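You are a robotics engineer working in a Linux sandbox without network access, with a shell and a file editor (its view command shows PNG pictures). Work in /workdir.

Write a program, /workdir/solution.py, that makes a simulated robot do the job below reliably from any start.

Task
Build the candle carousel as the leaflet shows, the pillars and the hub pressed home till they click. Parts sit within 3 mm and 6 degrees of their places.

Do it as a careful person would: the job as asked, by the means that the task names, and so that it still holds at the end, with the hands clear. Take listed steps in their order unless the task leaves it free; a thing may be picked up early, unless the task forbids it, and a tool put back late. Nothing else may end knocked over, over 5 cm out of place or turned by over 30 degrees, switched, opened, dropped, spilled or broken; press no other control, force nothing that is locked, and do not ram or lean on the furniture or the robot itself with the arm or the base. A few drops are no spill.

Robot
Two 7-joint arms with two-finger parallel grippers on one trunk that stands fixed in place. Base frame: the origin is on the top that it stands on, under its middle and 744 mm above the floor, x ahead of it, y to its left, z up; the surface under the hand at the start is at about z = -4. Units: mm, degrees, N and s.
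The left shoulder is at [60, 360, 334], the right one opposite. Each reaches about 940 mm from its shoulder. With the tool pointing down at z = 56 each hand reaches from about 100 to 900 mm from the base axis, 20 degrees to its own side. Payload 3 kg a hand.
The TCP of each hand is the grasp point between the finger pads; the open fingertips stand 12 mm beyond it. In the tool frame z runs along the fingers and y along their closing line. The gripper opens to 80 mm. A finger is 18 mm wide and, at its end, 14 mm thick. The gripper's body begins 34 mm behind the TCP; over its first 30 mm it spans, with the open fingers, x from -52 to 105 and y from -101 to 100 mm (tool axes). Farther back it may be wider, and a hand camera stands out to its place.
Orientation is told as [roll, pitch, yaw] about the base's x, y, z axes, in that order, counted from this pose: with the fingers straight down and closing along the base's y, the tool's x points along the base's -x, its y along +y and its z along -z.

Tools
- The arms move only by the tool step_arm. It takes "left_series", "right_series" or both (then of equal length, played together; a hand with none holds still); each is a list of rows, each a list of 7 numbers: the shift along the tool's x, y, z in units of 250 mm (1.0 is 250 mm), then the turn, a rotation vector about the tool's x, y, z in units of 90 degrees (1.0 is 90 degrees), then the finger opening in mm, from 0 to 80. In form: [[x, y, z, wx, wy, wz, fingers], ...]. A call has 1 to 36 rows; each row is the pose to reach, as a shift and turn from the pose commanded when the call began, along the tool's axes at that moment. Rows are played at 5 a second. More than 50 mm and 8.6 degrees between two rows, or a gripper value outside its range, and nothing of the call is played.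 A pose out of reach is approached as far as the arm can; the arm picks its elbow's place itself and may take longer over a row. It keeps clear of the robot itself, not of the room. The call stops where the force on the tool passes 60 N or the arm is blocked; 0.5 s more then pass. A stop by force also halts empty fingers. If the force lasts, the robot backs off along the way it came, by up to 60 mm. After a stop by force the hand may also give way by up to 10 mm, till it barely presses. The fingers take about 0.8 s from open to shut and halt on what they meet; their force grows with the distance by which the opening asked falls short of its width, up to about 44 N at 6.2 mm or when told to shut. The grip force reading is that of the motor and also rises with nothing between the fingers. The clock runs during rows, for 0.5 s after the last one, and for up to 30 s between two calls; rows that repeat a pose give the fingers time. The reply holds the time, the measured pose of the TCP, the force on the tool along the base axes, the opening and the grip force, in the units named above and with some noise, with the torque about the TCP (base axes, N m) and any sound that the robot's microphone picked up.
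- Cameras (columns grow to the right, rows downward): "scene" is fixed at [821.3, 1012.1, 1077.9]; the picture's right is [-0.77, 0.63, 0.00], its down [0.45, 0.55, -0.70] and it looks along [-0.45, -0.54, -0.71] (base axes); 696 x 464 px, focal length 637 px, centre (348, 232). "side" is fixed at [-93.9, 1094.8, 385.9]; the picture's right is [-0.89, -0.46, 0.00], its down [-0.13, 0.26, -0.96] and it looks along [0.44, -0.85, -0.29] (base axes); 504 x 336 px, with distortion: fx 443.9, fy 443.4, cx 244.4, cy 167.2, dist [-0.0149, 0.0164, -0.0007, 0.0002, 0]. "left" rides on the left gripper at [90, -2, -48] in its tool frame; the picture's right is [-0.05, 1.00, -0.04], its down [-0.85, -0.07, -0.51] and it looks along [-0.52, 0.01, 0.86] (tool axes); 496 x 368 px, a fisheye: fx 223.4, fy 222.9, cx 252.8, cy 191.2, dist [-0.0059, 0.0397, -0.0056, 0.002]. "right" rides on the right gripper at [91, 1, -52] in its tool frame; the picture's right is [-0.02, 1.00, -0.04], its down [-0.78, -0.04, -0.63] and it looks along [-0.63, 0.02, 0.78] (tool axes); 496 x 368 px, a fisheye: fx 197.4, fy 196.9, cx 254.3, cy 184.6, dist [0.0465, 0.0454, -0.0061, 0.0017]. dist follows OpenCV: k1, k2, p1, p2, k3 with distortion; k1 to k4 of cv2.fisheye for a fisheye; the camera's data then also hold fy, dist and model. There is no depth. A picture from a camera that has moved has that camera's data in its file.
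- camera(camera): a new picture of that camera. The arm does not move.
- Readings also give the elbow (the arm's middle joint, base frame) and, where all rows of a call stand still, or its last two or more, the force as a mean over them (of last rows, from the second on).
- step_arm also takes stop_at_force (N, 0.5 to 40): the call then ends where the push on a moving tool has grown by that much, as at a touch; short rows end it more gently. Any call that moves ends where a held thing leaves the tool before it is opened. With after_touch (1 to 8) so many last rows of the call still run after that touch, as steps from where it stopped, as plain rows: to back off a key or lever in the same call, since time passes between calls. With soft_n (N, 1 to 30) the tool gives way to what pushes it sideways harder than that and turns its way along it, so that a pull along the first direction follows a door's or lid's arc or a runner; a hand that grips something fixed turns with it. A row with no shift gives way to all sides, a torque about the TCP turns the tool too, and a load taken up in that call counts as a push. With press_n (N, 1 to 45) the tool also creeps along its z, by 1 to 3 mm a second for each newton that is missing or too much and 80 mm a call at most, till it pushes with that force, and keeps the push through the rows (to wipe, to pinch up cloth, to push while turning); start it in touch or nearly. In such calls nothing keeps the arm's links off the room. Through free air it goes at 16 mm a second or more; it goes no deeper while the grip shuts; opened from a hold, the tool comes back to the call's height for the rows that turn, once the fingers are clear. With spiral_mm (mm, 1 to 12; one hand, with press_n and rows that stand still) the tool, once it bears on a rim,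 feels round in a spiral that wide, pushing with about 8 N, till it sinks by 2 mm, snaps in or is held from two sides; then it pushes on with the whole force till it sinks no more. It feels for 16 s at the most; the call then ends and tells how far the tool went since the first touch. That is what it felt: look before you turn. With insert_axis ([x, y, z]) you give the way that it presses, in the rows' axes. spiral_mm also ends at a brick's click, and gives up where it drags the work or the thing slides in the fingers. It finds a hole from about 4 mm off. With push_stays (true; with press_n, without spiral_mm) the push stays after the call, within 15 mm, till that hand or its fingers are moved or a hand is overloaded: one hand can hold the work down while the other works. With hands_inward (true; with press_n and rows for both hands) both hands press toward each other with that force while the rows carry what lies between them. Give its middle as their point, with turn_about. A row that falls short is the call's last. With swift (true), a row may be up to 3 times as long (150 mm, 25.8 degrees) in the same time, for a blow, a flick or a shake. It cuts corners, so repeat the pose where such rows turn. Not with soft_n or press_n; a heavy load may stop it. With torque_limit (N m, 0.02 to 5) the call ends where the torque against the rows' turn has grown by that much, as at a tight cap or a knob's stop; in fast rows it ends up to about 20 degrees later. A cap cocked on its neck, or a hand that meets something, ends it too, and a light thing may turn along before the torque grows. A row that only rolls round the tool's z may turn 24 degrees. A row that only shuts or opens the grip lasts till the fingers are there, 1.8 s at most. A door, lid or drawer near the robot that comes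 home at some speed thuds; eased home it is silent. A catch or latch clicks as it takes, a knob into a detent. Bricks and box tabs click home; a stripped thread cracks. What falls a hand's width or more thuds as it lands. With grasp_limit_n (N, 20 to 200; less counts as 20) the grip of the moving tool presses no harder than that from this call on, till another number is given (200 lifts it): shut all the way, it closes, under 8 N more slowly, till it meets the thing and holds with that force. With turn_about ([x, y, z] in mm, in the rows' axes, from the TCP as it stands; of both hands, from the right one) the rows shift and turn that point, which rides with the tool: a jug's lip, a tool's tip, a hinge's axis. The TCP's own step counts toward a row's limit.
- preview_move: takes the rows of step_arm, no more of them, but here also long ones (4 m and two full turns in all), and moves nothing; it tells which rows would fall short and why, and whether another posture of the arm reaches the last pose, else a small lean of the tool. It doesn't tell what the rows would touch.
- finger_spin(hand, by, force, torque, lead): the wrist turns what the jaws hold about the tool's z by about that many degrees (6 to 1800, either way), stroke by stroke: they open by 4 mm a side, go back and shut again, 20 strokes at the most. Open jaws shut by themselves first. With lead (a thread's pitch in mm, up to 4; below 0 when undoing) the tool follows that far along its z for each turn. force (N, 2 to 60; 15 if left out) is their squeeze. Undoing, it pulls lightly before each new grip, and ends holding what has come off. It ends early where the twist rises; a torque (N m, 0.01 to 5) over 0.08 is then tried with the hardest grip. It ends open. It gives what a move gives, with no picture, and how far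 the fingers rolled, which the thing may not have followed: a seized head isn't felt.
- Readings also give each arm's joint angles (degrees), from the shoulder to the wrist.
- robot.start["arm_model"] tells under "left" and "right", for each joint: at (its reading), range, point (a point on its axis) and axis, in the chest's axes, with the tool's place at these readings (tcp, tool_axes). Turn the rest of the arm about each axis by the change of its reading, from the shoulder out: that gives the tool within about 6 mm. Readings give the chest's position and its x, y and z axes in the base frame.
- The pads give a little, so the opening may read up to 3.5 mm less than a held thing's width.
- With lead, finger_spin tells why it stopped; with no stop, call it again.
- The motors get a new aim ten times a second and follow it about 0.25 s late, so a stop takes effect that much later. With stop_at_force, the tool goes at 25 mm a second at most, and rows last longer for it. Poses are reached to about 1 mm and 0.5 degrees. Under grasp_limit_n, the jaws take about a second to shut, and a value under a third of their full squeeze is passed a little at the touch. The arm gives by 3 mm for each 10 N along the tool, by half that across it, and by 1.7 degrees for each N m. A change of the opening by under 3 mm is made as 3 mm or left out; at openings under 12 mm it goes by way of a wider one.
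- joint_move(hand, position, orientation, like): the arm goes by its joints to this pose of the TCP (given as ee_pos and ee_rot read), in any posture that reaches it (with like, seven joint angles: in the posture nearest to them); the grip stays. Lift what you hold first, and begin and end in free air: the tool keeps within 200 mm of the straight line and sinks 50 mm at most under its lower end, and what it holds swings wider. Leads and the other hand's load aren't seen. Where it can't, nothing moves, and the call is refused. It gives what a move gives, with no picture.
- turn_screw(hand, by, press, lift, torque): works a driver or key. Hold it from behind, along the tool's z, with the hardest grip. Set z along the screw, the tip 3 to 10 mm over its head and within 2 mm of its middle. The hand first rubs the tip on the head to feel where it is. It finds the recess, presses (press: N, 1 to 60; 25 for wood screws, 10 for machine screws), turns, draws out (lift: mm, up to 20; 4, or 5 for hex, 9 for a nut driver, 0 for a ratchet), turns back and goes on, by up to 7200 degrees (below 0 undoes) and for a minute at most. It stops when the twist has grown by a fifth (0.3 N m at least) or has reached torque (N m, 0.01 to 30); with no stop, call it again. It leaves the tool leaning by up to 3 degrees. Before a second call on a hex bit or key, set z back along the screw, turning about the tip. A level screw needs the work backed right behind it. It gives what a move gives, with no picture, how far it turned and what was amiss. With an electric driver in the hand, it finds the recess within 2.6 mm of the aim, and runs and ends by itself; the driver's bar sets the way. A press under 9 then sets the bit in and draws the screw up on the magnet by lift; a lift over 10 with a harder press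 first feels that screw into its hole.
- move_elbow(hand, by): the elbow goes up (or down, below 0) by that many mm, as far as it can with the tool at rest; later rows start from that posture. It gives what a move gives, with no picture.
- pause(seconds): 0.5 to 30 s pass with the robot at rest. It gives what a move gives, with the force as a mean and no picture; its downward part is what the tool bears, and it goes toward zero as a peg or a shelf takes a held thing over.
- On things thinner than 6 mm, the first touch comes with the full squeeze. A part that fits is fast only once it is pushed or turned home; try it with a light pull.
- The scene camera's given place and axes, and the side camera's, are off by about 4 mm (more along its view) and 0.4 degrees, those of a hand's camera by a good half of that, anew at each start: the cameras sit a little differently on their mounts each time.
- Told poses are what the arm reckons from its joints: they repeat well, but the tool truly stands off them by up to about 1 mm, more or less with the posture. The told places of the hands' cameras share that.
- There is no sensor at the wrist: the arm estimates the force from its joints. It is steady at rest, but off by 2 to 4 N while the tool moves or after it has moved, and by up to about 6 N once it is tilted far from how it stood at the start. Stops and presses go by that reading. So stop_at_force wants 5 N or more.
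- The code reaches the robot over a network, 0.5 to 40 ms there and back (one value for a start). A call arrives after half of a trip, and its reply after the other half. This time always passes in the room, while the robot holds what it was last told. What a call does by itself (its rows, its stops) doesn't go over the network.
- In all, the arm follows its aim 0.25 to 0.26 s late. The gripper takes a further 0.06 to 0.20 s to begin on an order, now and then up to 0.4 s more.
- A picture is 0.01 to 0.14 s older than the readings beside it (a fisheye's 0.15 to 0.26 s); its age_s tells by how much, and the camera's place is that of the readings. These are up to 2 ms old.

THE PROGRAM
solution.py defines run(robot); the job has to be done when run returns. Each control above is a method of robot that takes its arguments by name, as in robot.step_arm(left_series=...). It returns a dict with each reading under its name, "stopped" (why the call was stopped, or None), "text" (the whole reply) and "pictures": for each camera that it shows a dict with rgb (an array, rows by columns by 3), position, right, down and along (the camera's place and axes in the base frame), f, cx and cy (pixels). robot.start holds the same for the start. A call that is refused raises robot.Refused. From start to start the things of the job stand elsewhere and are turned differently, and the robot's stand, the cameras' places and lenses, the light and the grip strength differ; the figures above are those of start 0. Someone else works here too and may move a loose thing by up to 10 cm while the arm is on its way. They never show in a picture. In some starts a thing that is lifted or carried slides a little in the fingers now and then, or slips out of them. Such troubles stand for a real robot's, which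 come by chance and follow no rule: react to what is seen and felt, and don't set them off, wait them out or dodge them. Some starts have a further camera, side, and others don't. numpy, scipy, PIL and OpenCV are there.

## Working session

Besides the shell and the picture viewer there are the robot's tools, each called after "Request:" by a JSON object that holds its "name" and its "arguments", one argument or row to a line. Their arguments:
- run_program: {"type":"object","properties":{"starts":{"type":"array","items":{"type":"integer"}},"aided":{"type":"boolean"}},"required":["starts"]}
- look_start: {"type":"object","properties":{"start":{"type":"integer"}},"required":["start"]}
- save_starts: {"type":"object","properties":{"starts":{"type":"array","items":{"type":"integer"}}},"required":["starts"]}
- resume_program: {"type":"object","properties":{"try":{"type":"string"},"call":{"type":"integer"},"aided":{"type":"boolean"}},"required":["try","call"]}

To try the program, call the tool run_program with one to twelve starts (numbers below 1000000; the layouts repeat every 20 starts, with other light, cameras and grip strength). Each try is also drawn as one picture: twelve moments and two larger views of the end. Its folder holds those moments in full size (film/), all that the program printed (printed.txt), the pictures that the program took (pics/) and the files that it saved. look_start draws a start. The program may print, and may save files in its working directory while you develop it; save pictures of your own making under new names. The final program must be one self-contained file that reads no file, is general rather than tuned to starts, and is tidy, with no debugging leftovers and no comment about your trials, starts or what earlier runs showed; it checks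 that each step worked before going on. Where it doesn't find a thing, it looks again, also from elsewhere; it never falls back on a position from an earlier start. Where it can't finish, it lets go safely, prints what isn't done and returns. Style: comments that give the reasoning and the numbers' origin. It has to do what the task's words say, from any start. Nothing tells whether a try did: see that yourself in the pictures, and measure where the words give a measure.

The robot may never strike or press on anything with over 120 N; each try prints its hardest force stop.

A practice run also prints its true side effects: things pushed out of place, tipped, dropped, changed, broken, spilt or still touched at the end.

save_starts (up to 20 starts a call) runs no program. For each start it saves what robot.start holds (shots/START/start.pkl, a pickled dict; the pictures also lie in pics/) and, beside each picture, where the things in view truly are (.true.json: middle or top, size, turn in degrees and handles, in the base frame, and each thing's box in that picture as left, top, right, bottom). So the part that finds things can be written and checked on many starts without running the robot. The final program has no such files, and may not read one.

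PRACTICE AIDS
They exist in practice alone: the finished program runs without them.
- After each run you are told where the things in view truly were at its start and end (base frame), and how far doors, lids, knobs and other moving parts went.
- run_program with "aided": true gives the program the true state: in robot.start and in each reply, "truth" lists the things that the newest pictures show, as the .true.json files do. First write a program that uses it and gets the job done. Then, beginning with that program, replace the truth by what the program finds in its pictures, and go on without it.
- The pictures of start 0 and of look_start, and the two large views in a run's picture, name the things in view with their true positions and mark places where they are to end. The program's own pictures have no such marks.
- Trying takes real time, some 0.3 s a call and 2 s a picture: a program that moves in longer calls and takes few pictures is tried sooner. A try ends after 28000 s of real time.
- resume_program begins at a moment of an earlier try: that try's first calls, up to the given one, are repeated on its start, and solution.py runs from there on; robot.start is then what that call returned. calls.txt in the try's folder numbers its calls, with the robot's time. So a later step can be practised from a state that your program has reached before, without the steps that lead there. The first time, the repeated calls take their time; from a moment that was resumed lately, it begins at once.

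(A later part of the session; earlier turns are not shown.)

```bash
cd /workdir/dev; cat > t60.py <<'E'
import pickle
from snapl import load
run='044_start49'
S=pickle.load(open(f'/workdir/runs/{run}/snaps.pkl','rb')); print(list(S))
G,b=load(run,166); globals().update({k:v for k,v in G.items() if k not in('print','__name__','run')})
np.set_printoptions(precision=1,suppress=True,linewidth=200)
a=b.arms[0]; print(a.chain.low,a.chain.high,a.chain.shoulder,a.joints,a.pose[:3,3])
balls=a.surroundings()
print(a.rooms(a.pose,balls),a.link_gap(a.joints,balls))
for p,j in a.ways_up(a.joints,balls): print('way',[T[:3,3] for T in p],j)
j=a.joints
for k in range(1,9):
    T=shifted(a.pose,UP*40*k); j=a.chain.solve(T,j); print(T[:3,3],j,a.chain.is_easy(j),a.rooms(T,balls),a.link_gap(j,balls))
    L=a.links(j); D=cdist(L[:,:3],balls[:,:3])-balls[:,3]-L[:,3:4]; i=np.unravel_index(D.argmin(),D.shape); print('    ',i[0],L[i[0]],balls[i[1]],D.min())
E
python3 t60.py
```

```text
[77, 94, 113, 128, 147, 166, 171, 173, 175, 177, 179, 181, 183, 185, 187, 189, 191]
[-164.  -99. -164.    6. -164.  -33. -209.] [164.  99. 164. 174. 164. 179. 119.] [ 60.  360.  333.9] [ 44.3  20.1   0.3 164.7 133.8  74.1  -3.9] [216.1  28.   61.6]
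[ 6.2 30. ] 50.866850321693605
[216.1  28.  101.6] [ 44.9   9.1   1.2 168.6 133.5  69.    1.7] True [16.7 30. ] 66.41000000330249
     5 [222.9 228.7 443.9  70. ] [ 60.  360.  333.9 100. ] 66.41000000330249
[216.1  28.  141.6] [ 45.7  -2.6   2.2 171.6 132.6  63.2   8.5] False [16.1 30. ] 50.926421777729445
     1 [208.7 195.2 291.9  75. ] [ 60.  360.  333.9 100. ] 50.926421777729445Traceback (most recent call last):
  File "/workdir/dev/t60.py", line 13, in <module>
    T=shifted(a.pose,UP*40*k); j=a.chain.solve(T,j); print(T[:3,3],j,a.chain.is_easy(j),a.rooms(T,balls),a.link_gap(j,balls))
                                                                                                         ~~~~~~~~~~^^^^^^^^^
  File "/tmp/sl_13548.py", line 1288, in link_gap
    links = self.links(joints)
  File "/tmp/sl_13548.py", line 1260, in links
    tool, points, axes = self.chain.forward(joints)
                         ~~~~~~~~~~~~~~~~~~^^^^^^^^
  File "/tmp/sl_13548.py", line 141, in forward
    for i, change in enumerate(joints - self.zero):
                               ~~~~~~~^~~~~~~~~~~
TypeError: unsupported operand type(s) for -: 'NoneType' and 'float'
```

```bash
cd /workdir; bash dev/pp.sh 044_start39 560 830 200
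```

```text
[562 698s] sight pillar agr 0.94 n 87 d [-0.4 0. 0.1] rot [ 0.1 0.1 -0. ] 
[564 702s] feel miss [-0.1 0. -0.4] dF [0.5 1.3 1.4]
[566 703s] sight pillar agr 0.96 n 240 d [-0.2 -0.1 0.3] rot [-0. 0. 0.] 
[572 708s] rack pillar [ 2.56 1422. ]
[572 708s] width 17.0 exp 15.7
[572 708s] PLACE pillar left [311. 96. 165.] yaw -35 tilt -0 cost 0.1 q [ 46. -20. -0. 161. -0. 39. 11.] cpu 89
[576 713s] held pillar agr 0.82 n 162 tcp [-0. 0.2 0. ] rot [ 0.1 -0.3 -0. ] foot [-0.9 -0. 0. ] w 17.0 
[582 718s] held pillar agr 0.81 n 162 tcp [-0.1 0. 0. ] rot [0. 0.1 0. ] foot [ 0.2 -0. 0. ] w 17.0 
[588 726s] feel miss [-0.6 -0.3 2.9] dF [ 0.6 -1. 1.5]
[590 727s] >> step_arm None ['heard: snap']
[591 728s] press [(0.0, 1), (-0.2, 9), (-1.3, 14), (-1.3, 2)] [ 0.6 0.5 -1.3] [-0.4 0.3 2.2]
[595 731s] check pillar agr 0.78 n 116 in seat [-0.2 0.1 0.1] lean 0.1 yaw -144.0 
[598 738s] PICK crown right [ 374. -151. 26.] yaw 92 tilt 8 cost 4.4 q [ 32. 8. 2. 156. -19. 22. -41.] cpu 93
[603 745s] sight crown agr 0.97 n 292 d [ 0.7 0.3 -1.6] rot [-0.1 -0.5 -0.1] |  [ 16.3 -26.5 3. ] foot -4.0 tilt 8 yaw -88.0
[605 748s] feel miss [0.7 0.1 0.6] dF [ 1.2 -0.8 -1.1]
[607 749s] sight crown agr 0.92 n 568 d [ 0.1 -0.3 0.8] rot [-0.5 0.1 0.1] |  [ 16.1 -26.3 2.3] foot -4.0 tilt 8 yaw -88.0
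[613 754s] width 26.5 exp 27.5
[613 754s] PLACE crown right [333. 26. 203.] yaw 49 tilt 0 cost 11.8 q [ 55. -8. -0. 138. 0. 51. 5.] cpu 93
[618 761s] held crown agr 0.94 n 291 tcp [-0.2 0.3 -0.4] rot [ 0. -0.2 -0.1] foot [-0.3 0.3 -0.4] w 26.5 |  [ -6.4 -30.6 -1.5] foot 250.0 tilt 1 yaw -131.0
[626 770s] sight spindle agr 0.90 n 72 d [0.4 0.2 0.1] rot [ 0.3 -1. -18.6] in seat [ 0. -0.2 0.2] lean 1.6 yaw -18.6 |  [ 0.2 -0. -0.3] foot 17.0 tilt 2 yaw -138.0
[632 775s] held crown agr 0.94 n 291 tcp [0. 0.1 0.1] rot [-0. -0.1 0. ] foot [-0. 0.1 0.1] w 26.5 |  [ -5.6 -31.4 -1.8] foot 234.0 tilt 1 yaw -131.0
[637 782s] feel miss [ 0.1 -0.3 -0.2] dF [ 0.3 -2.5 0.1]
[638 784s] feel miss [-0.2 -0.2 -0.5] dF [-2.7 1.5 -0.2]
[639 784s] feel miss [0.8 0.1 0.3] dF [ 3.3 -1.6 1.3]
[645 790s] feel miss [0.2 0.4 2.3] dF [ 2. -0.4 3.9]
[649 794s] check crown agr 0.98 n 297 in seat [-0.1 0.1 0. ] lean 0.5 yaw -0.2 |  [ -6.6 -30.9 -0.7] foot 182.0 tilt 0 yaw -131.0
[649 794s] PICK hub right [ 246. -292. 35.] yaw 57 tilt 32 cost 0.5 q [ 27. -3. 5. 167. -17. 47. -9.] cpu 99
[655 802s] sight hub agr 0.86 n 350 d [0.2 0.1 1. ] rot [ 0.1 -0.1 0.1] 
[657 805s] feel miss [-0.4 -0.5 0.4] dF [ 1.9 -0.5 2.3]
[659 806s] sight hub agr 0.80 n 812 d [ 0.5 0.5 -0.5] rot [ 0.8 -0.8 -0. ] 
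[665 812s] width 56.2 exp 56.9
[665 812s] PLACE hub right [334. 27. 247.] yaw 63 tilt 32 cost 0.1 q [ 56. 10. 0. 111. -4. 91. -6.] cpu 100
[670 818s] held hub agr 0.78 n 450 tcp [-0.4 -0.4 -0. ] rot [-0.3 -0.7 0. ] foot [-0.7 -0.3 -0.2] w 56.2 
[678 827s] sight crown agr 0.97 n 493 d [0.1 0.3 0.5] rot [-0.2 0.6 -0.1] in seat [-0.2 0.1 0.5] lean 0.6 yaw -0.1 |  [ -6.8 -31.3 -1.2] foot 182.0 tilt 0 yaw -131.0
[678 827s] sight spindle agr 0.77 n 17 d [ 0. -0.1 0. ] rot [1.3 0.5 0. ] in seat [-0. -0.3 0.2] lean 0.3 yaw -18.6 |  [-0.2 -0.7 -0.4] foot 17.0 tilt 0 yaw -138.0
[684 832s] held hub agr 0.77 n 450 tcp [-0.1 0. -0. ] rot [ 0. -0.1 -0.1] foot [-0.1 0. -0.1] w 56.2 
[690 839s] feel miss [0.3 1.2 2.3] dF [-0.8 0.9 7.7]
[691 840s] >> step_arm None ['heard: snap']
[692 841s] press [(0.0, 6), (-1.1, 11), (-1.1, 7)] [ 0.5 -0.8 -1.1] [1.7 3. 6.6]
[696 844s] sight crown agr 0.98 n 129 d [ 0.4 -0.1 -0.5] rot [-0.2 -0. 0.1] in seat [ 0.3 0.1 -0. ] lean 0.6 yaw -0.1 |  [ -6.2 -31.2 -0.6] foot 182.0 tilt 0 yaw -131.0
[696 844s] check hub agr 0.86 n 354 in seat [-0. -0.4 -0.1] lean 0.3 yaw 0.5 
[696 844s] PICK vane right [ 458. -381. 42.] yaw -91 tilt 1 cost 1.6 q [ -2. 6. -1. 156. 4. 17. 84.] cpu 105
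[702 853s] sight vane agr 0.97 n 133 d [-0.8 -0.4 0.1] rot [0.5 0.2 0.4] |  [-0.2 1.4 -0.2] foot 6.0 tilt 2 yaw -90.0
[704 856s] feel miss [0.1 0.3 0.6] dF [-0.3 2. -1.8]
[706 856s] sight vane agr 0.99 n 333 d [-0.1 0.3 0.2] rot [-0.1 -0.1 0. ] |  [-0.1 1.1 -0.5] foot 6.0 tilt 2 yaw -90.0
[711 862s] rack vane [ 3.45 1242. ]
[711 862s] width 11.0 exp 11.8
[711 862s] PLACE vane right [306. 52. 269.] yaw 139 tilt -0 cost 14.6 q [ 59. -10. -0. 133. 0. 57. -80.] cpu 105
[717 870s] held vane agr 0.94 n 116 tcp [-1. 0.1 -0.2] rot [-0. -0.2 -0. ] foot [-1.1 0.1 -0.1] w 11.0 |  [ 1.5 -1.9 -0.7] foot 278.0 tilt 0 yaw 139.0
[725 878s] sight crown agr 0.98 n 383 d [-0.2 -0.7 0.3] rot [ 0.4 -0.6 0.1] in seat [-0.1 -0.1 0.3] lean 0.1 yaw 0.0 |  [ -5.9 -30.4 -0.9] foot 182.0 tilt 0 yaw -131.0
```

View /workdir/runs/044_start39/film.png

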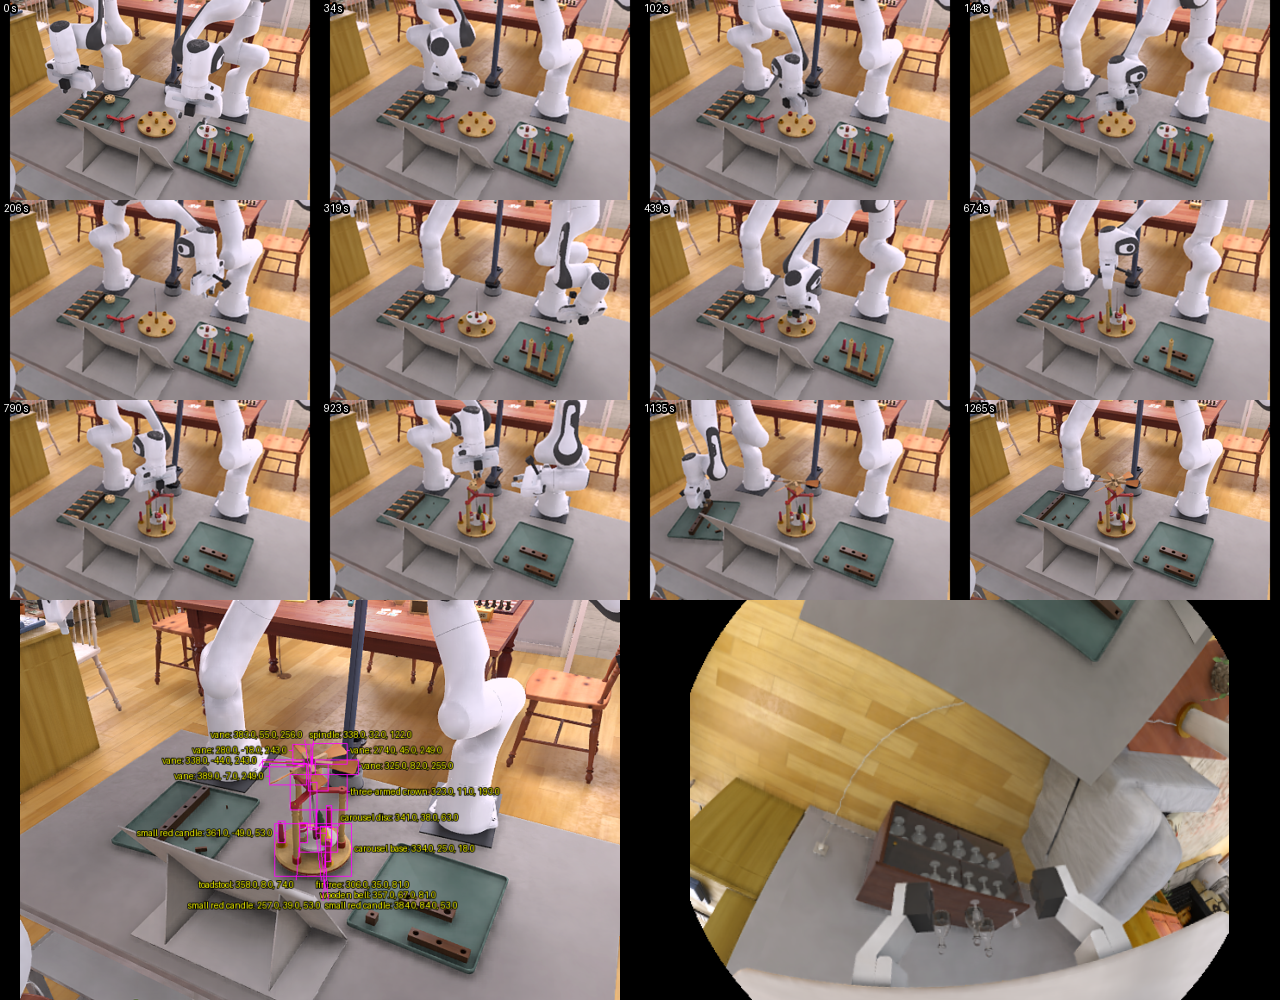

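```bash
cd /workdir; bash dev/pp.sh 044_start39 725 830 200; python3 dev/calls.py 044_start39 right 731 760
```

```text
[725 878s] sight crown agr 0.98 n 383 d [-0.2 -0.7 0.3] rot [ 0.4 -0.6 0.1] in seat [-0.1 -0.1 0.3] lean 0.1 yaw 0.0 |  [ -5.9 -30.4 -0.9] foot 182.0 tilt 0 yaw -131.0
[725 878s] sight hub agr 0.84 n 1199 d [-0. -0.7 -0.8] rot [-0. 0. 0.6] in seat [ 0.5 -0. -1.1] lean 0.8 yaw 0.3 
[731 883s] held vane agr 0.72 n 118 tcp [ 1.2 -0.1 0.3] rot [-0.2 -0.3 -0.1] foot [1. 0. 0.3] w 11.0 |  [ 1.4 -0.9 -3. ] foot 255.0 tilt 2 yaw 140.0
[731 883s] sight crown agr 0.99 n 545 d [-0. 0.1 -0. ] rot [-0.1 -0. -0. ] in seat [-0. -0.1 0.3] lean 0.2 yaw 0.1 |  [ -5.9 -30.5 -0.9] foot 182.0 tilt 0 yaw -131.0
[731 883s] sight hub agr 0.83 n 1600 d [ 0. -0. -0.1] rot [-0. 0. 0.] in seat [ 0.5 -0.2 -1.2] lean 0.8 yaw 0.4 
[735 890s] feel miss [-0.3 0.7 9.2] dF [-0.1 1.4 0.2]
[739 892s] press [(0.0, -1), (-0.1, 4), (-0.4, 8), (-1.0, 15), (-0.3, 0)] [ 0. 0.2 -0.3] [-0.1 1.6 -0.5]
[745 900s] !! side vane agr 0.85 n 176 tcp [-0.7 -0.1 0.2] rot [0.2 3. 0.5] foot [ 1.1 -0.1 -0.8] w 11.0 |  [ 1.3 -2. -1.2] foot 237.0 tilt 2 yaw 139.0
[746 902s] !! vane: it stopped 8.1 mm above its place
[746 902s] PLACE vane right [370. 39. 267.] yaw 20 tilt -2 cost 14.7 q [ 53. -7. 0. 130. -2. 55. 34.] cpu 110
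[750 908s] held vane agr 0.94 n 116 tcp [ 0.8 -0.2 -0.1] rot [-0.2 -2.8 -0.2] foot [-0.8 -0.1 0.8] w 11.0 |  [-0.1 -0.1 -1.8] foot 273.0 tilt 3 yaw 20.0
[758 914s] sight crown agr 0.93 n 398 d [-0.2 -1.2 0.6] rot [1. 0.2 1. ] in seat [ 0.5 -0.6 0.9] lean 0.9 yaw 0.1 |  [ -4.4 -31. -0.8] foot 181.0 tilt 1 yaw -130.0
[758 914s] sight hub agr 0.83 n 1247 d [-1.8 -3.2 -1.1] rot [ 5.2 -3.7 16.7] in seat [-1.6 -1. -2.8] lean 5.0 yaw 16.1 
[758 914s] !! vane: a close look calls for another plan
[758 914s] PLACE vane right [361. 41. 270.] yaw 36 tilt -5 cost 13.7 q [ 53. -9. -0. 133. 1. 51. 16.] cpu 111
[767 927s] !! side vane agr 0.81 n 220 tcp [-2.3 0.5 3.4] rot [-0. 0.7 -0.5] foot [-1.9 0.3 3.1] w 10.8 |  [-2. -2.1 -0.4] foot 274.0 tilt 5 yaw 36.0
[775 935s] sight crown agr 0.98 n 361 d [ 0.2 -0.2 0.3] rot [-0.7 0.3 -0. ] in seat [ 0.5 -0.7 1.2] lean 0.4 yaw 0.1 |  [ -4.7 -30.9 -0.9] foot 181.0 tilt 1 yaw -130.0
[775 935s] sight hub agr 0.83 n 1252 d [ 0.3 -0.3 0.3] rot [ 0.1 -0.3 0. ] in seat [-1.8 -1.4 -2.8] lean 5.9 yaw 16.1 
[778 937s] held vane agr 0.90 n 121 tcp [ 0.2 -0. -0.1] rot [-0.1 -0.2 -0.1] foot [ 0.1 -0. -0. ] w 10.8 |  [-1.7 -2.1 -0.2] foot 260.0 tilt 5 yaw 36.0
[778 937s] sight crown agr 0.98 n 522 d [ 0.1 0.1 -0.1] rot [-0.1 0.1 0. ] in seat [ 0.6 -0.7 1.1] lean 0.5 yaw 0.1 |  [ -4.8 -31. -0.8] foot 181.0 tilt 1 yaw -130.0
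[778 937s] sight hub agr 0.82 n 1654 d [ 0. 0.1 -0. ] rot [ 0.1 -0.1 0. ] in seat [-1.9 -1.4 -2.8] lean 6.3 yaw 16.1 
[781 941s] feel miss [-0.6 -1. 18.8] dF [2.2 1.7 0.2]
[786 946s] feel miss [0.4 0. 2.4] dF [3.3 0.6 3.1]
[790 950s] sight crown agr 0.94 n 142 d [-0.4 0.4 -0.4] rot [ 0.1 -0.3 0.1] in seat [ 0.2 -0. 0.6] lean 0.3 yaw 0.1 |  [ -5.3 -31.4 -0.3] foot 182.0 tilt 1 yaw -130.0
[790 950s] sight hub agr 0.80 n 560 d [-0.1 0. 0.8] rot [-0.1 -1.5 -1.1] in seat [-1.7 -1.9 -1.5] lean 6.8 yaw 15.0 
[790 950s] check vane agr 0.91 n 133 in seat [ 0.8 -0.2 -0.1] lean 3.1 yaw 0.3 |  [ 0.1 0.3 -0.9] foot 234.0 tilt 5 yaw 35.0
[790 950s] PICK vane right [ 409. -381. 42.] yaw -90 tilt 1 cost 1.6 q [ 1. 0. -4. 165. 6. 15. 82.] cpu 116
[795 956s] sight vane agr 0.97 n 151 d [-0.3 -0.3 -0.2] rot [ 0.5 -0.2 0.3] |  [ 0.5 1.2 -0.3] foot 6.0 tilt 2 yaw -90.0
[797 959s] feel miss [ 0.2 -0.1 -0.2] dF [ 0.1 -1.1 1.2]
[799 960s] sight vane agr 0.98 n 305 d [ 0. -0.3 -0.3] rot [-0.4 -0.1 -0.1] |  [ 0.6 1.4 -0.3] foot 6.0 tilt 2 yaw -90.0
[804 965s] rack vane [ 3.51 1220. ]
[804 965s] width 11.0 exp 11.8
[804 965s] PLACE vane right [325. 56. 270.] yaw 94 tilt -5 cost 14.5 q [ 58. -11. 0. 136. -2. 49. -36.] cpu 117
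[809 972s] held vane agr 0.95 n 120 tcp [-1. 0.1 -0.2] rot [-0.3 -0.8 0.3] foot [-1.4 0.3 0. ] w 11.0 |  [ 0.8 -3. -0.9] foot 276.0 tilt 7 yaw 95.0
[817 978s] sight crown agr 0.96 n 402 d [ 0.1 -0.3 0.4] rot [-0.2 -0. 0. ] in seat [0.3 0.2 1. ] lean 0.1 yaw 0.2 |  [ -5.4 -31.2 -0.7] foot 182.0 tilt 1 yaw -130.0
[817 978s] sight hub agr 0.76 n 1701 d [ 0.5 0.3 -0.6] rot [ 0.4 -0. 0.3] in seat [-1.1 -1.5 -2.4] lean 7.3 yaw 15.2 
[823 984s] held vane agr 0.93 n 130 tcp [ 1.1 -0.2 0.4] rot [-0.2 3.2 -0.4] foot [ 3. -0.2 -0.6] w 11.0 |  [ 1.2 -1.2 -2.1] foot 258.0 tilt 6 yaw 95.0
[823 984s] sight crown agr 0.97 n 555 d [ 0. 0. -0.] rot [-0. -0.1 0. ] in seat [0.3 0.1 1. ] lean 0.1 yaw 0.1 |  [ -5.4 -31.2 -0.6] foot 182.0 tilt 1 yaw -130.0
[823 984s] sight hub agr 0.74 n 2290 d [-0.1 0.1 0.2] rot [0.1 0.2 0. ] in seat [-1.2 -1.5 -2.3] lean 7.2 yaw 15.2 
[825 988s] feel miss [-0.4 0.1 2.7] dF [1.1 0.1 2.8]
[829 992s] sight crown agr 0.96 n 143 d [ 0. -0.4 -0.3] rot [ 0.3 -0.4 -0.2] in seat [ 0.1 -0.3 0.7] lean 0.4 yaw -0.1 |  [ -5.4 -30.8 -0.4] foot 182.0 tilt 1 yaw -130.0
[829 992s] sight hub agr 0.72 n 787 d [-0.3 -0.6 0.7] rot [0.3 0.8 0.2] in seat [-1.3 -1.5 -1.2] lean 6.6 yaw 15.5 
[829 992s] check vane agr 0.94 n 123 in seat [ 0.9 -0. -0. ] lean 2.5 yaw 0.0 |  [-0.5 -0.1 -1.2] foot 234.0 tilt 5 yaw 95.0
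[829 992s] SLIDE [ 335.8 -361.8 -2.4] lean 0.0 yaw -0.2 [array([ 48., -100.]), array([ 120., -100.])]
 
732 step_ 306.5 51.9 288.3 F 2.7 -3.2 -0.9 w 11.0 q 55 -8 4 135 0 54 -80 [-1.3, -0.5, 4.9]
733 step_ 306.3 52.5 283.5 F 2.6 -1.8 1.6 w 11.0 q 55 -8 4 135 0 53 -80 [-0.4, 0.4, 22.1] stopped in row 4 (right hand): the force on the tool changed by as much as was asked; the commanded pose now lies on the row's line, as far along as the tool go
734 step_ 305.8 52.3 275.7 F 1.8 0.2 0.0 w 11.0 q 55 -7 4 136 0 52 -80 [0.2, 0.9, 17.3] stopped in row 7 (right hand): the force on the tool changed by as much as was asked; the commanded pose now lies on the row's line, as far along as the tool go
735 step_ 305.6 52.2 275.4 F 2.6 -1.8 -0.7 w 11.0 q 55 -7 4 136 0 52 -80 [0.6, 0.5, 9.5] stopped in row 3 (right hand): the force on the tool changed by as much as was asked; the commanded pose now lies on the row's line, as far along as the tool go
736 step_ 305.6 52.3 275.3 F 0.6 -0.3 4.2 w 11.0 q 55 -8 4 136 0 51 -80 [-0.0, -0.0, 3.0]
737 step_ 305.8 52.5 275.0 F -0.5 0.2 8.0 w 11.0 q 55 -8 4 136 0 51 -80 [0.0, 0.1, 3.0]
738 step_ 305.7 53.1 274.4 F -0.3 1.1 15.4 w 11.0 q 55 -7 4 136 0 51 -80 [0.0, 0.4, 3.0]
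739 step_ 305.6 52.4 275.1 F -0.1 1.6 -0.5 w 11.0 q 55 -7 4 136 0 52 -80 [-0.6, -1.1, -8.0]
740 pause 305.6 52.3 275.1 F 0.0 1.4 -0.2 w 11.0 q 55 -7 4 136 0 52 -80 
742 joint 305.6 52.2 275.1 F -0.2 1.4 -0.6 w 11.0 q 55 -7 4 136 0 52 -80 
743 pause 305.7 52.3 275.1 F 0.0 1.2 -0.8 w 11.0 q 55 -7 4 136 0 52 -80 
745 joint 305.4 52.4 275.0 F 1.2 0.7 -0.9 w 11.0 q 55 -7 4 136 0 52 -80 
746 step_ 307.0 50.3 292.4 F -1.4 1.2 -2.7 w 11.0 q 55 -9 4 135 1 54 -81 [2.5, 0.7, -18.0]
747 step_ 306.9 50.2 333.3 F 3.2 -0.1 -3.4 w 11.0 q 55 -12 4 131 1 60 -81 [-0.3, 0.6, -39.9]
748 joint 369.8 39.5 310.3 F 1.3 -1.4 0.0 w 11.0 q 46 -6 6 130 -1 56 33 
749 pause 369.8 39.1 310.3 F 2.8 -2.2 0.4 w 11.0 q 46 -6 6 130 -1 56 33 
751 step_ 427.4 -9.9 310.2 F 2.8 -0.6 -1.0 w 11.0 q 42 -6 2 129 -1 55 25 [-37.5, -65.0, 1.4]
752 pause 427.1 -9.6 310.4 F 2.7 -0.5 -1.1 w 11.0 q 42 -6 2 129 -1 55 25 
754 step_ 369.3 39.1 310.4 F 2.4 -0.5 0.7 w 11.0 q 46 -6 7 130 0 56 33 [37.5, 65.2, -1.3]
755 step_ 383.5 112.7 310.0 F 1.2 -2.1 -0.2 w 11.0 q 47 5 9 116 -2 58 38 [-38.0, 64.8, 0.8]
756 pause 383.6 112.5 310.2 F 1.1 -2.0 0.0 w 11.0 q 47 5 9 116 -2 58 38 
758 step_ 370.3 39.1 310.2 F 0.5 0.2 -1.8 w 10.8 q 45 -6 8 130 0 55 33 [37.7, -64.5, -0.8]
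759 joint 360.5 41.4 312.9 F 2.4 -0.4 -1.3 w 10.8 q 52 -9 1 133 1 51 16 
760 pause 360.5 41.3 312.8 F 2.5 -0.3 -1.1 w 10.8 q 52 -9 1 133 1 51 16 
```

```bash
cd /workdir/dev; cat views.py show.py | head -80; cat t51.py; cat ../src/f_vision.py
```

```text
"views(run, snap): G, builder, {n: View}"
import pickle
from snapl import load
def views(run,n=None):
    S=pickle.load(open(f'/workdir/runs/{run}/snaps.pkl','rb')); G,b=load(run,max(k for k in S if k<=n) if n else min(S))
    L=pickle.load(open(f'/workdir/runs/{run}/log.pkl','rb')); V={}; wd={'left':80,'right':80}
    for nm,a,o in L:
        if isinstance(o,dict):
            for h in wd: wd[h]=o.get(h+'_gripper_width',wd[h])
        if nm=='camera': p=o['pictures'][a['camera']]; V[p['n']]=v=G['View'](b.arms[a['camera']=='right'].camera,p,wd[a['camera']]); v.truth=o.get('truth')
    return G,b,V
"show.py run n1 n2 ... : overlays of the sightings made at these call numbers"
from lab import *
from replay import replay
ns=list(map(int,sys.argv[2:])); G=replay(sys.argv[1],max(ns)); ims=[]
for n,tag,S in G['SIGHTS']:
    if n in ns:
        for v in S.views:
            im=overlay(v,[(l,S.pose) for l in S.lines if l.view is v],400)
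            cv2.putText(im,f'{n} {tag} pic{v.n}',(3,14),0,.5,(0,255,255)); ims.append(im)
save(ims,'/workdir/v/a.png')
"t51.py kind runs.. : undetected slides, judged from the hover view alone"
import sys,re,pickle
from views import views
kind=sys.argv[1]
for run_ in sys.argv[2:]:
    txt=open(f'/workdir/runs/{run_}/printed.txt').read(); m=re.search(rf'\[(\d+) \d+s\]   held {kind}',txt)
    if not m: continue
    n=int(m[1]); G,b,V=views(run_,n); globals().update({k:v for k,v in G.items() if k not in('print','__name__','views','re')}); G['D']=lambda *a:None
    arm=b.arm; th=arm.held; v=V[n]; arm.pose=v.tool; S0=b.source; flag=[]; Arm.look_across=lambda s,p:flag.append(1) or []; out=[]
    for s in (0,4,8,14,20):
        b.source=S0._replace(local=S0.local@pose(UP*s)); th.local=b.source.local; v.load=arm.riders(arm.pose)[1:]; flag.clear()
        try: S=b.sight_held(v); out.append(f"{s}:{'D' if flag else '-'} {(inverse(S0.local)@th.local)[2,3]:5.1f} ({S.agreement:.2f})")
        except Failed: out.append(f'{s}: failed')
    print(run_,*out,flush=True)

# ---------------------------------------------------------------------------
# Seeing: a shape's outline is laid over the pictures and moved onto the edges there
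# ---------------------------------------------------------------------------
def tints(rgb):
    """ln(red / green), ln(blue / green) and ln(brightness); the 8 counts calm the grain in the dark."""
    logs = np.log(np.maximum(rgb, 0) + 8)
    return np.stack([logs[..., 0] - logs[..., 1], logs[..., 2] - logs[..., 1],
                     (logs[..., 0] + logs[..., 1]) / 2], -1)


def likeness(tint, paint):
    """From 0 to 1: how well a tint agrees with a paint."""
    hue, half_angle, least, greatest = np.moveaxis(PAINT_TABLE[paint], -1, 0)
    strength = np.hypot(tint[..., 0], tint[..., 1]) + 1e-3
    off_hue = np.abs(wrap(np.degrees(np.arctan2(tint[..., 1], tint[..., 0])) - hue)) - half_angle
    misfit = ((np.maximum(off_hue, 0) / 10) ** 2 + (np.maximum(1 - strength / least, 0) / 0.35) ** 2
              + (np.maximum(strength - greatest, 0) / 0.12) ** 2)
    return 1 / (1 + misfit ** 2)


def edge_likeness(inner, outer, paint):
    """From 0 to 1: how much it looks as if this paint ended between two tints."""
    step = inner - outer
    contrast = np.sqrt(step[..., 0] ** 2 + step[..., 1] ** 2 + 0.3 * step[..., 2] ** 2)
    contrast = np.where(paint == PAINT["dark"], -0.5 * step[..., 2], contrast)
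    contrast = np.where(paint == PAINT["steel"], 2 * contrast, contrast)
    contrast = np.where((paint == PAINT["white"]) & (step[..., 2] < -0.2), 0, contrast)
    return likeness(inner, paint) * np.clip((contrast - 0.04) / 0.25, 0, 1)


def white_balance(rgb):
    """Gains that turn the commonest near-grey, which is the table's, into grey."""
    tint = tints(rgb[::3, ::3].reshape(-1, 3).astype(float))
    tint = tint[(tint[:, 2] > np.log(50)) & (tint[:, 2] < np.log(240)), :2]
    grey = np.zeros(2)
    for window in (0.3, 0.2, 0.15, 0.1, 0.07, 0.07):
        grey = np.median(tint[norm(tint - grey) < window], axis=0)
    return np.exp(-vec(grey[0], 0, grey[1]))


def camera_pose(picture):
    axes = np.array([picture["right"], picture["down"], picture["along"]], float).T
    return pose(picture["position"], Rotation.from_matrix(axes).as_matrix())


class Camera:
    """A hand's camera: where it is told to sit on the tool, and where it is found to sit."""

    def __init__(self, picture, tool):
        self.told = inverse(tool) @ camera_pose(picture)
        self.mount = self.told.copy()
        self.gains = np.ones(3)
        self.focal = vec(picture["f"], picture["fy"])
        self.centre = vec(picture["cx"], picture["cy"]) - 0.5  # told from the corner of the first pixel
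        self.dist = np.array(picture["dist"], float)

    def pixels(self, points):
        """OpenCV's fisheye model, for points in the camera's frame."""
        off_axis = np.hypot(points[..., 0], points[..., 1]) + 1e-9
        angle = np.arctan2(off_axis, points[..., 2])
        bent = angle * np.polyval([*self.dist[::-1], 1], angle * angle)
        return self.centre + self.focal * points[..., :2] * (bent / off_axis)[..., None]


class View:
    """One picture of a hand's camera, with the hand as it stood."""

    def __init__(self, camera, picture, opening):
        self.camera = camera
        self.tool = camera_pose(picture) @ inverse(camera.told)
        self.raw = picture["rgb"]
        self.hand = finger_shape(opening)
        self.load = []  # (shape, pose) of the other hand and of what was held
        self.balance()

    def balance(self):
        self.rgb = (self.raw * self.camera.gains).astype(np.float32)
        self.tint = tints(cv2.GaussianBlur(self.rgb, (0, 0), 0.6)).astype(np.float32)
        self._patches = {}

    @property
    def frame(self):
        return self.tool @ self.camera.mount

    @property
    def eye(self):
        return self.frame[:3, 3]

    def pixels(self, points):
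        return self.camera.pixels(apply(inverse(self.frame), points))

    def shows(self, pixels):
        """Whether pixels lie in the picture and in the lens's circle, which is about as wide."""
        height, width = self.rgb.shape[:2]
        return ((pixels > 4).all(-1) & (pixels < (width - 5, height - 5)).all(-1)
                & (norm(pixels - self.camera.centre) < 0.475 * width))

    @staticmethod
    def sample(image, pixels):
        grid = pixels.reshape(len(pixels), -1, 2).astype(np.float32)
        values = cv2.remap(image, grid, None, cv2.INTER_LINEAR, borderMode=cv2.BORDER_REPLICATE)
        return values.reshape(*pixels.shape[:-1], *image.shape[2:])

    def patches(self, paint):
        """A picture that is high where this paint stands out from what is around it."""
        if paint not in self._patches:
            like = likeness(self.tint, paint).astype(np.float32)
            if paint in (PAINT["steel"], PAINT["dark"]):
                # Neither has a colour of its own: they are thin things darker than their ground.
                ground = cv2.morphologyEx(self.tint[..., 2], cv2.MORPH_CLOSE, np.ones((11, 11)))
                like *= np.clip((ground - self.tint[..., 2]) / 0.25, 0, 1)
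            self._patches[paint] = cv2.GaussianBlur(like, (0, 0), 1.2) - 0.6 * cv2.blur(like, (41, 41))
        return self._patches[paint]

    def cast(self, shape, T, points):
        """Depth and paint at which the rays toward these points meet a shape."""
        eye = apply(inverse(T), self.eye)
        rays = unit(points.reshape(-1, 3) - self.eye) @ T[:3, :3]
        depth, paint = np.full(len(rays), np.inf), np.full(len(rays), -1)
        near = norm(np.cross(rays, shape.middle - eye)) < shape.radius
        if near.any():
            depth[near], paint[near] = shape.cast(eye, rays[near])
        paint[np.isinf(depth)] = -1
        return depth.reshape(points.shape[:-1]), paint.reshape(points.shape[:-1])


class Outline:
    """The points of a shape at which a view should show one of its paints ending."""

    def __init__(self, view, shape, T, others=(), spacing=2.5, offset=np.eye(4)):
        """The shape stands at T @ offset, the points are kept in T's frame; others may hide some."""
        self.view = view
        T = T @ offset
        eye = apply(inverse(T), view.eye)
        focal = view.camera.focal[0]
        local, tangent = shape.creases(eye, spacing * max(norm(eye - shape.middle), 60) / focal)
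        points, tangent = apply(T, local), tangent @ T[:3, :3].T
        distance = norm(points - view.eye)
        # One pixel across the line; rays at these many pixels tell the paints on its two sides.
        across = unit(np.cross(tangent, points - view.eye)) * (distance / focal)[:, None]
        probes = points + vec(-1.5, -0.1, 0.1, 1.5)[:, None, None] * across
        depth, paint = view.cast(shape, T, probes)
        on_line = np.abs(depth[1:3] - distance) < 4
        # Of two paints, the nearer or the more telling one counts as the inside.
        flip = on_line[1] & (~on_line[0] | np.isin(paint[1], (PAINT["wood"], PAINT["white"])))
        keep = on_line.any(0) & (depth[1:3].min(0) > distance - 4) & (paint[1] != paint[2])
        keep &= (paint[0] == paint[1]) & (paint[2] == paint[3])
        self.whole = max(keep.sum(), 1)
        keep &= view.shows(view.pixels(points))
        probes = points[keep] + vec(-3, 3)[:, None, None] * across[keep]
        free = np.ones(keep.sum(), bool)
        for other, place in [(view.hand, view.tool), *others]:
            free &= view.cast(other, place, probes)[0].min(0, initial=np.inf) > distance[keep] - 3
        keep[keep] = free
        self.points = apply(offset, local[keep])
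        self.outward = (np.where(flip[:, None], -across, across) @ T[:3, :3] @ offset[:3, :3].T)[keep]
        self.paint = np.where(flip, paint[2], paint[1])[keep]

    def scores(self, poses, reach=1.5, count=90):
        """For each pose, the summed likeness of the outline's points, and how many were used."""
        chosen = np.unique(np.linspace(0, len(self.points) - 1, min(count, len(self.points))).astype(int))
        if not len(chosen):
            return np.zeros(len(poses)), 0
        sides = self.points[chosen] + vec(-reach, reach)[:, None, None] * self.outward[chosen]
        seen = inverse(self.view.frame) @ poses
        points = np.einsum("pij,snj->psni", seen[:, :3, :3], sides) + seen[:, None, None, :3, 3]
        tint = View.sample(self.view.tint, self.view.camera.pixels(points))
        return edge_likeness(tint[:, 0], tint[:, 1], self.paint[chosen]).sum(1), len(chosen)

    def find_edges(self, T, reach):
        """Looks up to reach pixels across the outline at pose T for the edge that belongs to it."""
        pixels = self.view.pixels(apply(T, self.points))
        self.normal = unit(self.view.pixels(apply(T, self.points + self.outward)) - pixels)
        along = self.normal[:, ::-1] * (1, -1)
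        steps = np.arange(-reach - 2, reach + 2.1, 0.5)
        grid = pixels[:, None] + steps[:, None] * self.normal[:, None]
        rgb = sum(View.sample(self.view.rgb, grid + k * along[:, None]) for k in (-1, 0, 1)) / 3
        tint = tints(rgb)
        change = ndimage.gaussian_filter1d(rgb, 1.3, axis=1, order=1)
        # Shadows and shading change all channels alike, so a change of hue counts more.
        slope = norm(change - 0.5 * change.mean(-1, keepdims=True))
        before, here, after = slope[:, 3:-5], slope[:, 4:-4], slope[:, 5:-3]
        like = edge_likeness(tint[:, 1:-7], tint[:, 8:], self.paint[:, None])
        merit = like * np.sqrt(here) * (here >= before) * (here > after)
        merit *= 1 - 0.4 * (steps[4:-4] / reach) ** 2
        best = np.arange(len(merit)), merit.argmax(1)
        bend = np.minimum(before[best] - 2 * here[best] + after[best], -1e-6)
        offset = steps[4:-4][best[1]] + 0.25 * np.clip((before[best] - after[best]) / bend, -1, 1)
        self.edges = pixels + offset[:, None] * self.normal
        self.trust = like[best] * (merit[best] > 0)

    def misses(self, T):
        return ((self.view.pixels(apply(T, self.points)) - self.edges) * self.normal).sum(1)


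def least_misses(misses, trust, start, reach):
    """Robust Gauss-Newton. The unknowns are scaled so that 1 is what each is expected to be off by."""
    x = np.array(start, float)
    for width in (reach, reach / 2, reach / 3, reach / 4):
        now = misses(x)
        J = np.array([(misses(x + 0.01 * step) - now) / 0.01 for step in np.eye(len(x))]).T
        weight = trust / (1 + (now / max(width, 0.6)) ** 2) ** 2
        x -= np.linalg.solve(J.T @ (weight[:, None] * J) + np.eye(len(x)), J.T @ (weight * now) + x)
    return x


def nudged(T, change, about):
    """T shifted by change[:3] and turned by change[3:], both in the frame about."""
    return about @ pose(change[:3], turn(change[3:])) @ inverse(about) @ T


def hunt(shape, views, guess, doubt, about, others=()):
    """A random search for the pose whose outline lies best on edges; it brings a Sighting within reach."""
    draws = np.random.default_rng(0).normal(size=(5, 400, 6)) * doubt
    for share, changes in zip((1, 0.8, 0.6, 0.4, 0.2), draws):
        poses = np.array([guess, *(nudged(guess, share * change, about) for change in changes)])
        score = sum(Outline(view, shape, guess, others).scores(poses, 1 + 2 * share, 60)[0] for view in views)
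        guess = poses[np.argmax(score)]
    return guess


def best_lean(shape, views, pivot, height, others=()):
    """The pose, leaning by up to 3 degrees with its axis at this height on pivot, that lies best on edges."""
    leans = [lean for lean in grid(range(-9, 10), range(-9, 10), [0]) / 3 if norm(lean) <= 3]
    poses = np.array([pose(pivot, turn(lean)) @ pose(-UP * height) for lean in leans])
    score = sum(Outline(view, shape, pose(pivot - UP * height), [*others, *view.load]).scores(poses, 2)[0] for view in views)
    return poses[np.argmax(score)]


class Sighting:
    """A pose fitted to some views. agreement: the share of the visible outline that lies on edges."""

    def __init__(self, members, views, guess, doubt, others=(), about=None, reach=4.0):
        """members: (shape, offset) pairs that move as one.

        doubt: by how many mm and degrees guess may be off, along the axes of the frame about.
        reach: how many mm from the first outline its edges are sought.
        """
        about = pose(guess[:3, 3]) if about is None else about
        # The seventh unknown: blur makes all of an outline seem up to a third of a pixel wider or thinner.
        doubt = np.maximum(vec(*doubt, 0.3), 1e-4)
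        x = np.zeros(7)

        def place(x):
            return nudged(guess, (x * doubt)[:6], about)

        def misses(x):
            T = place(x)
            return np.concatenate([line.misses(T) for line in lines]) + x[6] * doubt[6]

        hiding = {view: [*others, *(pair for pair in view.load if pair[0] is not members[0][0])] for view in views}
        self.pose, self.agreement, self.count, self.lines = guess, 0.0, 0, []
        for share in (1, 0.6, 0.3) if reach < 5 else (1, 0.7, 0.4, 0.15):
            T = place(x)
            lines = [Outline(view, shape, T, hiding[view], offset=offset) for view in views for shape, offset in members]
            lines = [line for line in lines if len(line.points)]
            if not lines:
                return
            for line in lines:
                distance = norm(apply(T, line.points.mean(0)) - line.view.eye)
                pixels = np.clip(round(share * reach * line.view.camera.focal[0] / distance), 2, 14)
                line.find_edges(T, pixels)
            trust = np.concatenate([line.trust for line in lines])
            x = least_misses(misses, trust, x, pixels)
        self.pose, self.lines, self.count = place(x), lines, len(trust)
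        self.agreement = (np.minimum(trust / 0.3, 1) * (np.abs(misses(x)) < 1.3)).sum() / (len(trust) + 3)


def calibrate(camera, views, shape, guess, size_doubt, others=()):
    """Corrects the camera's mount from views of the base, which stands level, and of the fingers.

    The fingers fix the camera's place on the tool, the base its axes; the views' distances
    from each other give the base's size. Returns the base's pose and that size factor.
    """
    # The mount is said to be off by a good 2 mm, more along the view, and by 0.2 degrees.
    doubt = vec(3, 3, 5, 0.3, 0.3, 0.3, 20, 20, 20, 10, size_doubt)

    def settle(x):
        change = x * doubt
        camera.mount = camera.told @ pose(change[:3], turn(change[3:6]))
        T = pose(guess[:3, 3] + change[6:9], turn(UP * change[9]) @ guess[:3, :3])
        return T, 1 + change[10]

    def misses(x):
        T, size = settle(x)
        grown = T @ np.diag([size, size, size, 1])
        return np.concatenate([line.misses(grown) for line in lines]
                              + [line.misses(line.view.tool) for line in pads])

    lead = inverse(camera.told) @ camera.mount
    x = np.r_[lead[:3, 3], turn_of(lead[:3, :3]), np.zeros(5)] / doubt
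    for reach in (6, 4, 2.5, 2):
        T, size = settle(x)
        lines = [line for line in (Outline(view, shape, T, others) for view in views) if len(line.points)]
        pads = [pad_outline(view) for view in views]
        for line in lines:
            line.find_edges(T @ np.diag([size, size, size, 1]), reach)
        for line in pads:
            line.find_edges(line.view.tool, min(reach, 3))
        x = least_misses(misses, np.concatenate([line.trust for line in lines + pads]), x, reach)
    return settle(x)


def pad_outline(view):
    """The outline of the black pads, without their grooved inner faces."""
    line = Outline(view, view.hand, view.tool, spacing=1.5)
    dark = line.paint == PAINT["dark"]
    keep = dark & (np.abs(line.points[:, 1]) > np.abs(line.points[dark, 1]).min() + 1.5)
    line.points, line.outward, line.paint = line.points[keep], line.outward[keep], line.paint[keep]
    return line


def grid(*ranges):
    return np.stack(np.meshgrid(*ranges, indexing="ij"), -1).reshape(-1, len(ranges)).astype(float)


def moved_copies(T, shifts):
    poses = np.tile(T, (len(shifts), 1, 1))
    poses[:, :3, 3] += shifts
    return poses


def find_pads(camera, views):
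    """A first correction of the camera's place on the tool: the shift that puts the pads right."""
    for span, reach in ((9.0, 3.0), (1.8, 1.5)):
        shifts = grid(*[np.linspace(-span, span, 13)] * 3)
        score = sum(pad_outline(view).scores(view.tool @ moved_copies(np.eye(4), shifts), reach)[0]
                    for view in views)
        camera.mount = shifted(camera.mount, -shifts[score > 0.98 * score.max()].mean(0))


def likely_places(shape, views, stances, centre, span):
    """Poses within span (x, y) of centre at which the views show the shape's paints, the likeliest first.

    Each of the stances, poses over the origin, is tried at every point of a 3 mm grid.
    """
    step = 3.0 if shape.radius < 200 else 9.0
    cores = np.array([apply(stance, [point for point, _ in shape.core]) for stance in stances])
    xs, ys = (np.arange(-half, half, step) for half in span + np.abs(cores[..., :2]).max((0, 1)))
    cells = (grid(xs, ys, [0]) + vec(*centre[:2], 0)).reshape(len(xs), -1, 3)
    levels, paints = 5 * np.round(cores[..., 2] / 5), np.array([paint for _, paint in shape.core])
    layers = {}  # how much of a paint the views show over each cell, at one level
    for level in np.unique(levels):
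        wanted = np.unique(paints[(levels == level).any(0)])
        amounts, weights = 0, 0.05
        for view in views:
            pixels = view.pixels(cells + level * UP)
            weight = view.shows(pixels) * (300 / norm(cells - view.eye)) ** 4  # near views count most
            amounts += weight * np.array([View.sample(view.patches(paint), pixels) for paint in wanted])
            weights += weight
        layers.update({(level, paint): np.float32(amount / weights) for paint, amount in zip(wanted, amounts)})
    best, which = np.zeros(cells.shape[:2]), np.zeros(cells.shape[:2], int)
    for index, core in enumerate(cores):
        score = sum(np.roll(layers[level, paint], (round(-x / step), round(-y / step)), (0, 1))
                    for (x, y, _), level, paint in zip(core, levels[index], paints))
        which[score > best] = index
        best = np.maximum(best, score)
    peaks = (best == ndimage.maximum_filter(best, 7)) & (best > 0.1 * len(shape.core))
    peaks &= (np.abs(cells[..., :2] - centre[:2]) < span).all(-1)
    return [shifted(stances[which[peaks][k]], cells[peaks][k]) for k in np.argsort(-best[peaks])[:200]]
```

```bash
cd /workdir/dev; cat lab.py | head -40; cat > t61.py <<'E'
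import sys
from views import views
from lab import overlay, save
G,b,V=views('044_start39',711); globals().update({k:v for k,v in G.items() if k not in('print','__name__','views','re')}); G['D']=lambda *a:None
np.set_printoptions(precision=1,suppress=True,linewidth=200)
arm=b.arm; th=arm.held; ims=[]
for n in (717,721,724,731,741,750):
    if n not in V: print('no',n,[k for k in V if 711<k<760]); continue
    v=V[n]; taken=v.tool@b.source.local; about=v.tool@pose(axes=turn((0,bearing(b.source.local[[2,0],2]),0)))
    others=[*b.world.solids(),(v.hand,v.tool)]; res=[]
    for r in (-6,-3,0,3,6):
        S=Sighting([(th.shape,np.eye(4))],[v],nudged(taken,vec(0,0,0,0,r,0),about),(1,.7,.4,.7,1.5,4),others,about)
        d=inverse(about)@S.pose@inverse(taken)@about; res.append(S)
        print(n,r,round(S.agreement,2),S.count,d[:3,3],turn_of(d[:3,:3]))
    S=res[2]; ims.append(overlay(v,[(l,S.pose) for l in S.lines],400))
save(ims,'/workdir/v/a.png')
E
rm -f ../v/a.png; python3 t61.py
```

```text
import pickle,glob,sys,time
src=''.join(open(f).read() for f in sorted(glob.glob('/workdir/src/*.py')))
open('/tmp/lab_src.py','w').write(src)
exec(compile(src,'/tmp/lab_src.py','exec'))
np.set_printoptions(suppress=True,precision=2,linewidth=200)
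def loadrun(path,gains=True):
    log=pickle.load(open(path,'rb')); cams={}; V={}
    for tag,p,T,w in log:
        key=p['f'],p['cx']; Th=p.get('holder',T); wh=p.get('hw',w); T=p.get('tool',T); w=p.get('w',w)
        if key not in cams:
            cams[key]=Camera(p,T); cams[key].gains=white_balance(p['rgb'])
        V[tag]=View(cams[key],p,w); V[tag].truth=p.get('truth'); V[tag].raw=p['rgb']; V[tag].holder=Th; V[tag].hw=wh; V[tag].tag=tag
    return V
def truth(v,n): return [t for t in v.truth if t['name']==n]
def tpose(t): return upright((*t['centre'][:2],t['foot_top_z'][0]),t['yaw'])
def overlay(v,items,size=480,pad=8,edges=True):
    "items: (line, T)"
    items=[(l,T) for l,T in items if len(l.points)]
    if not items: return np.zeros((size,size,3),np.uint8)
    P=np.vstack([v.pixels(apply(T,l.points)) for l,T in items]); c=(P.min(0)+P.max(0))/2; r=(P.max(0)-P.min(0)).max()/2+pad; k=size/2/r
    M=np.array([[-k,0,size/2+k*c[0]],[0,-k,size/2+k*c[1]]])
    im=cv2.warpAffine(v.rgb,M,(size,size),flags=cv2.INTER_CUBIC); im=(255*np.clip(im/np.percentile(im,99.5),0,1)**0.8).astype(np.uint8)[:,:,::-1].copy()
    for l,T in items:
        ok=(np.abs(l.misses(T))<1.2)&(l.trust>0.15) if hasattr(l,'edges') else np.ones(len(l.points),bool)
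        for p,o in zip(v.pixels(apply(T,l.points)),ok):
            q=M@np.r_[p,1]; cv2.circle(im,(int(q[0]*16),int(q[1]*16)),16,(255,255,0) if o else (255,0,255),-1,cv2.LINE_AA,4)
    return im
def save(ims,path,cols=4):
    ims=list(ims)
    pad=lambda m,h,w:np.pad(m,((0,h-m.shape[0]),(0,w-m.shape[1]),(0,0)))
    rows=[np.hstack([pad(m,max(k.shape[0] for k in ims[i:i+cols]),m.shape[1]) for m in ims[i:i+cols]]) for i in range(0,len(ims),cols)]
    cv2.imwrite(path,np.vstack([pad(r,r.shape[0],max(k.shape[1] for k in rows)) for r in rows]))
STARTS=[0,1,2,3,5,6,7,8,9,12,19]
def calrun(s):
    "views of run 006 with calibrated cameras; returns V, scale, base pose"
    import os
    V=loadrun(f'/workdir/runs/006_start{s}/log.pkl'); f=f'/tmp/cal{s}.pkl'
    t=truth(V['right_cal0'],'carousel base')[0]; sc=t['size'][0]/200
    if os.path.exists(f): M=pickle.load(open(f,'rb'))
    else:
717 -6 0.71 139 [-0.2  0.1 -0.1] [-0.  -5.2 -0.5]
717 -3 0.94 117 [1.  0.2 0.1] [ 0.  -0.4  0.1]
717 0 0.94 116 [1.  0.1 0.2] [ 0.  -0.2  0. ]
717 3 0.93 116 [1.  0.1 0.2] [ 0.1  0.1 -0.1]
717 6 0.94 117 [ 1.1 -0.1  0.3] [ 0.1  0.4 -0.4]
no 721 [717, 720, 724, 731, 741, 744, 750, 753, 757]
724 -6 0.67 142 [-1.3 -0.1 -0.1] [-0.  -5.8 -1.4]
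724 -3 0.85 127 [-0.1 -0.1 -0.2] [ 0.1 -0.1 -0.6]
724 0 0.85 128 [-0.  -0.2 -0.1] [ 0.1  0.3 -0.7]
724 3 0.81 127 [ 0.1 -0.2 -0. ] [ 0.1  0.8 -0.7]
724 6 0.88 118 [ 0.5 -0.2 -0. ] [ 0.2  3.6 -0.7]
731 -6 0.57 149 [-1.   0.1 -0.1] [ 0.4 -5.4  0.2]
731 -3 0.69 121 [-0.3  0.2 -0.2] [ 0.2 -1.   0.4]
731 0 0.72 118 [-0.2  0.  -0.1] [ 0.3 -0.5  0.1]
731 3 0.63 116 [-0.1 -0.1  0. ] [ 0.4  0.1 -0.3]
731 6 0.78 110 [ 0.4 -0.1 -0. ] [ 0.3  3.2 -0.2]
741 -6 0.44 107 [0.6 0.  0.2] [-0.  -7.1 -0.7]
741 -3 0.63 111 [-0.4  0.  -0.2] [ 0.1 -1.8 -0.4]
741 0 0.62 110 [ 0.1 -0.  -0. ] [ 0.3 -1.4 -0.5]
741 3 0.85 87 [-0.  -0.2 -0. ] [ 0.2  2.7 -0.2]
741 6 0.78 86 [ 0.1 -0.3  0. ] [ 0.2  3.1 -0.4]
750 -6 0.72 124 [-0.8 -0.3 -0.2] [ 0.4 -2.8 -0.3]
750 -3 0.94 116 [-0.4 -0.2 -0.3] [ 0.3 -0.4 -0.2]
750 0 0.94 116 [-0.3 -0.3 -0.2] [ 0.3 -0.2 -0.3]
750 3 0.94 116 [-0.3 -0.3 -0.1] [ 0.4 -0.  -0.3]
750 6 0.69 122 [0.7 0.  0.1] [0.  5.3 0.3]
```

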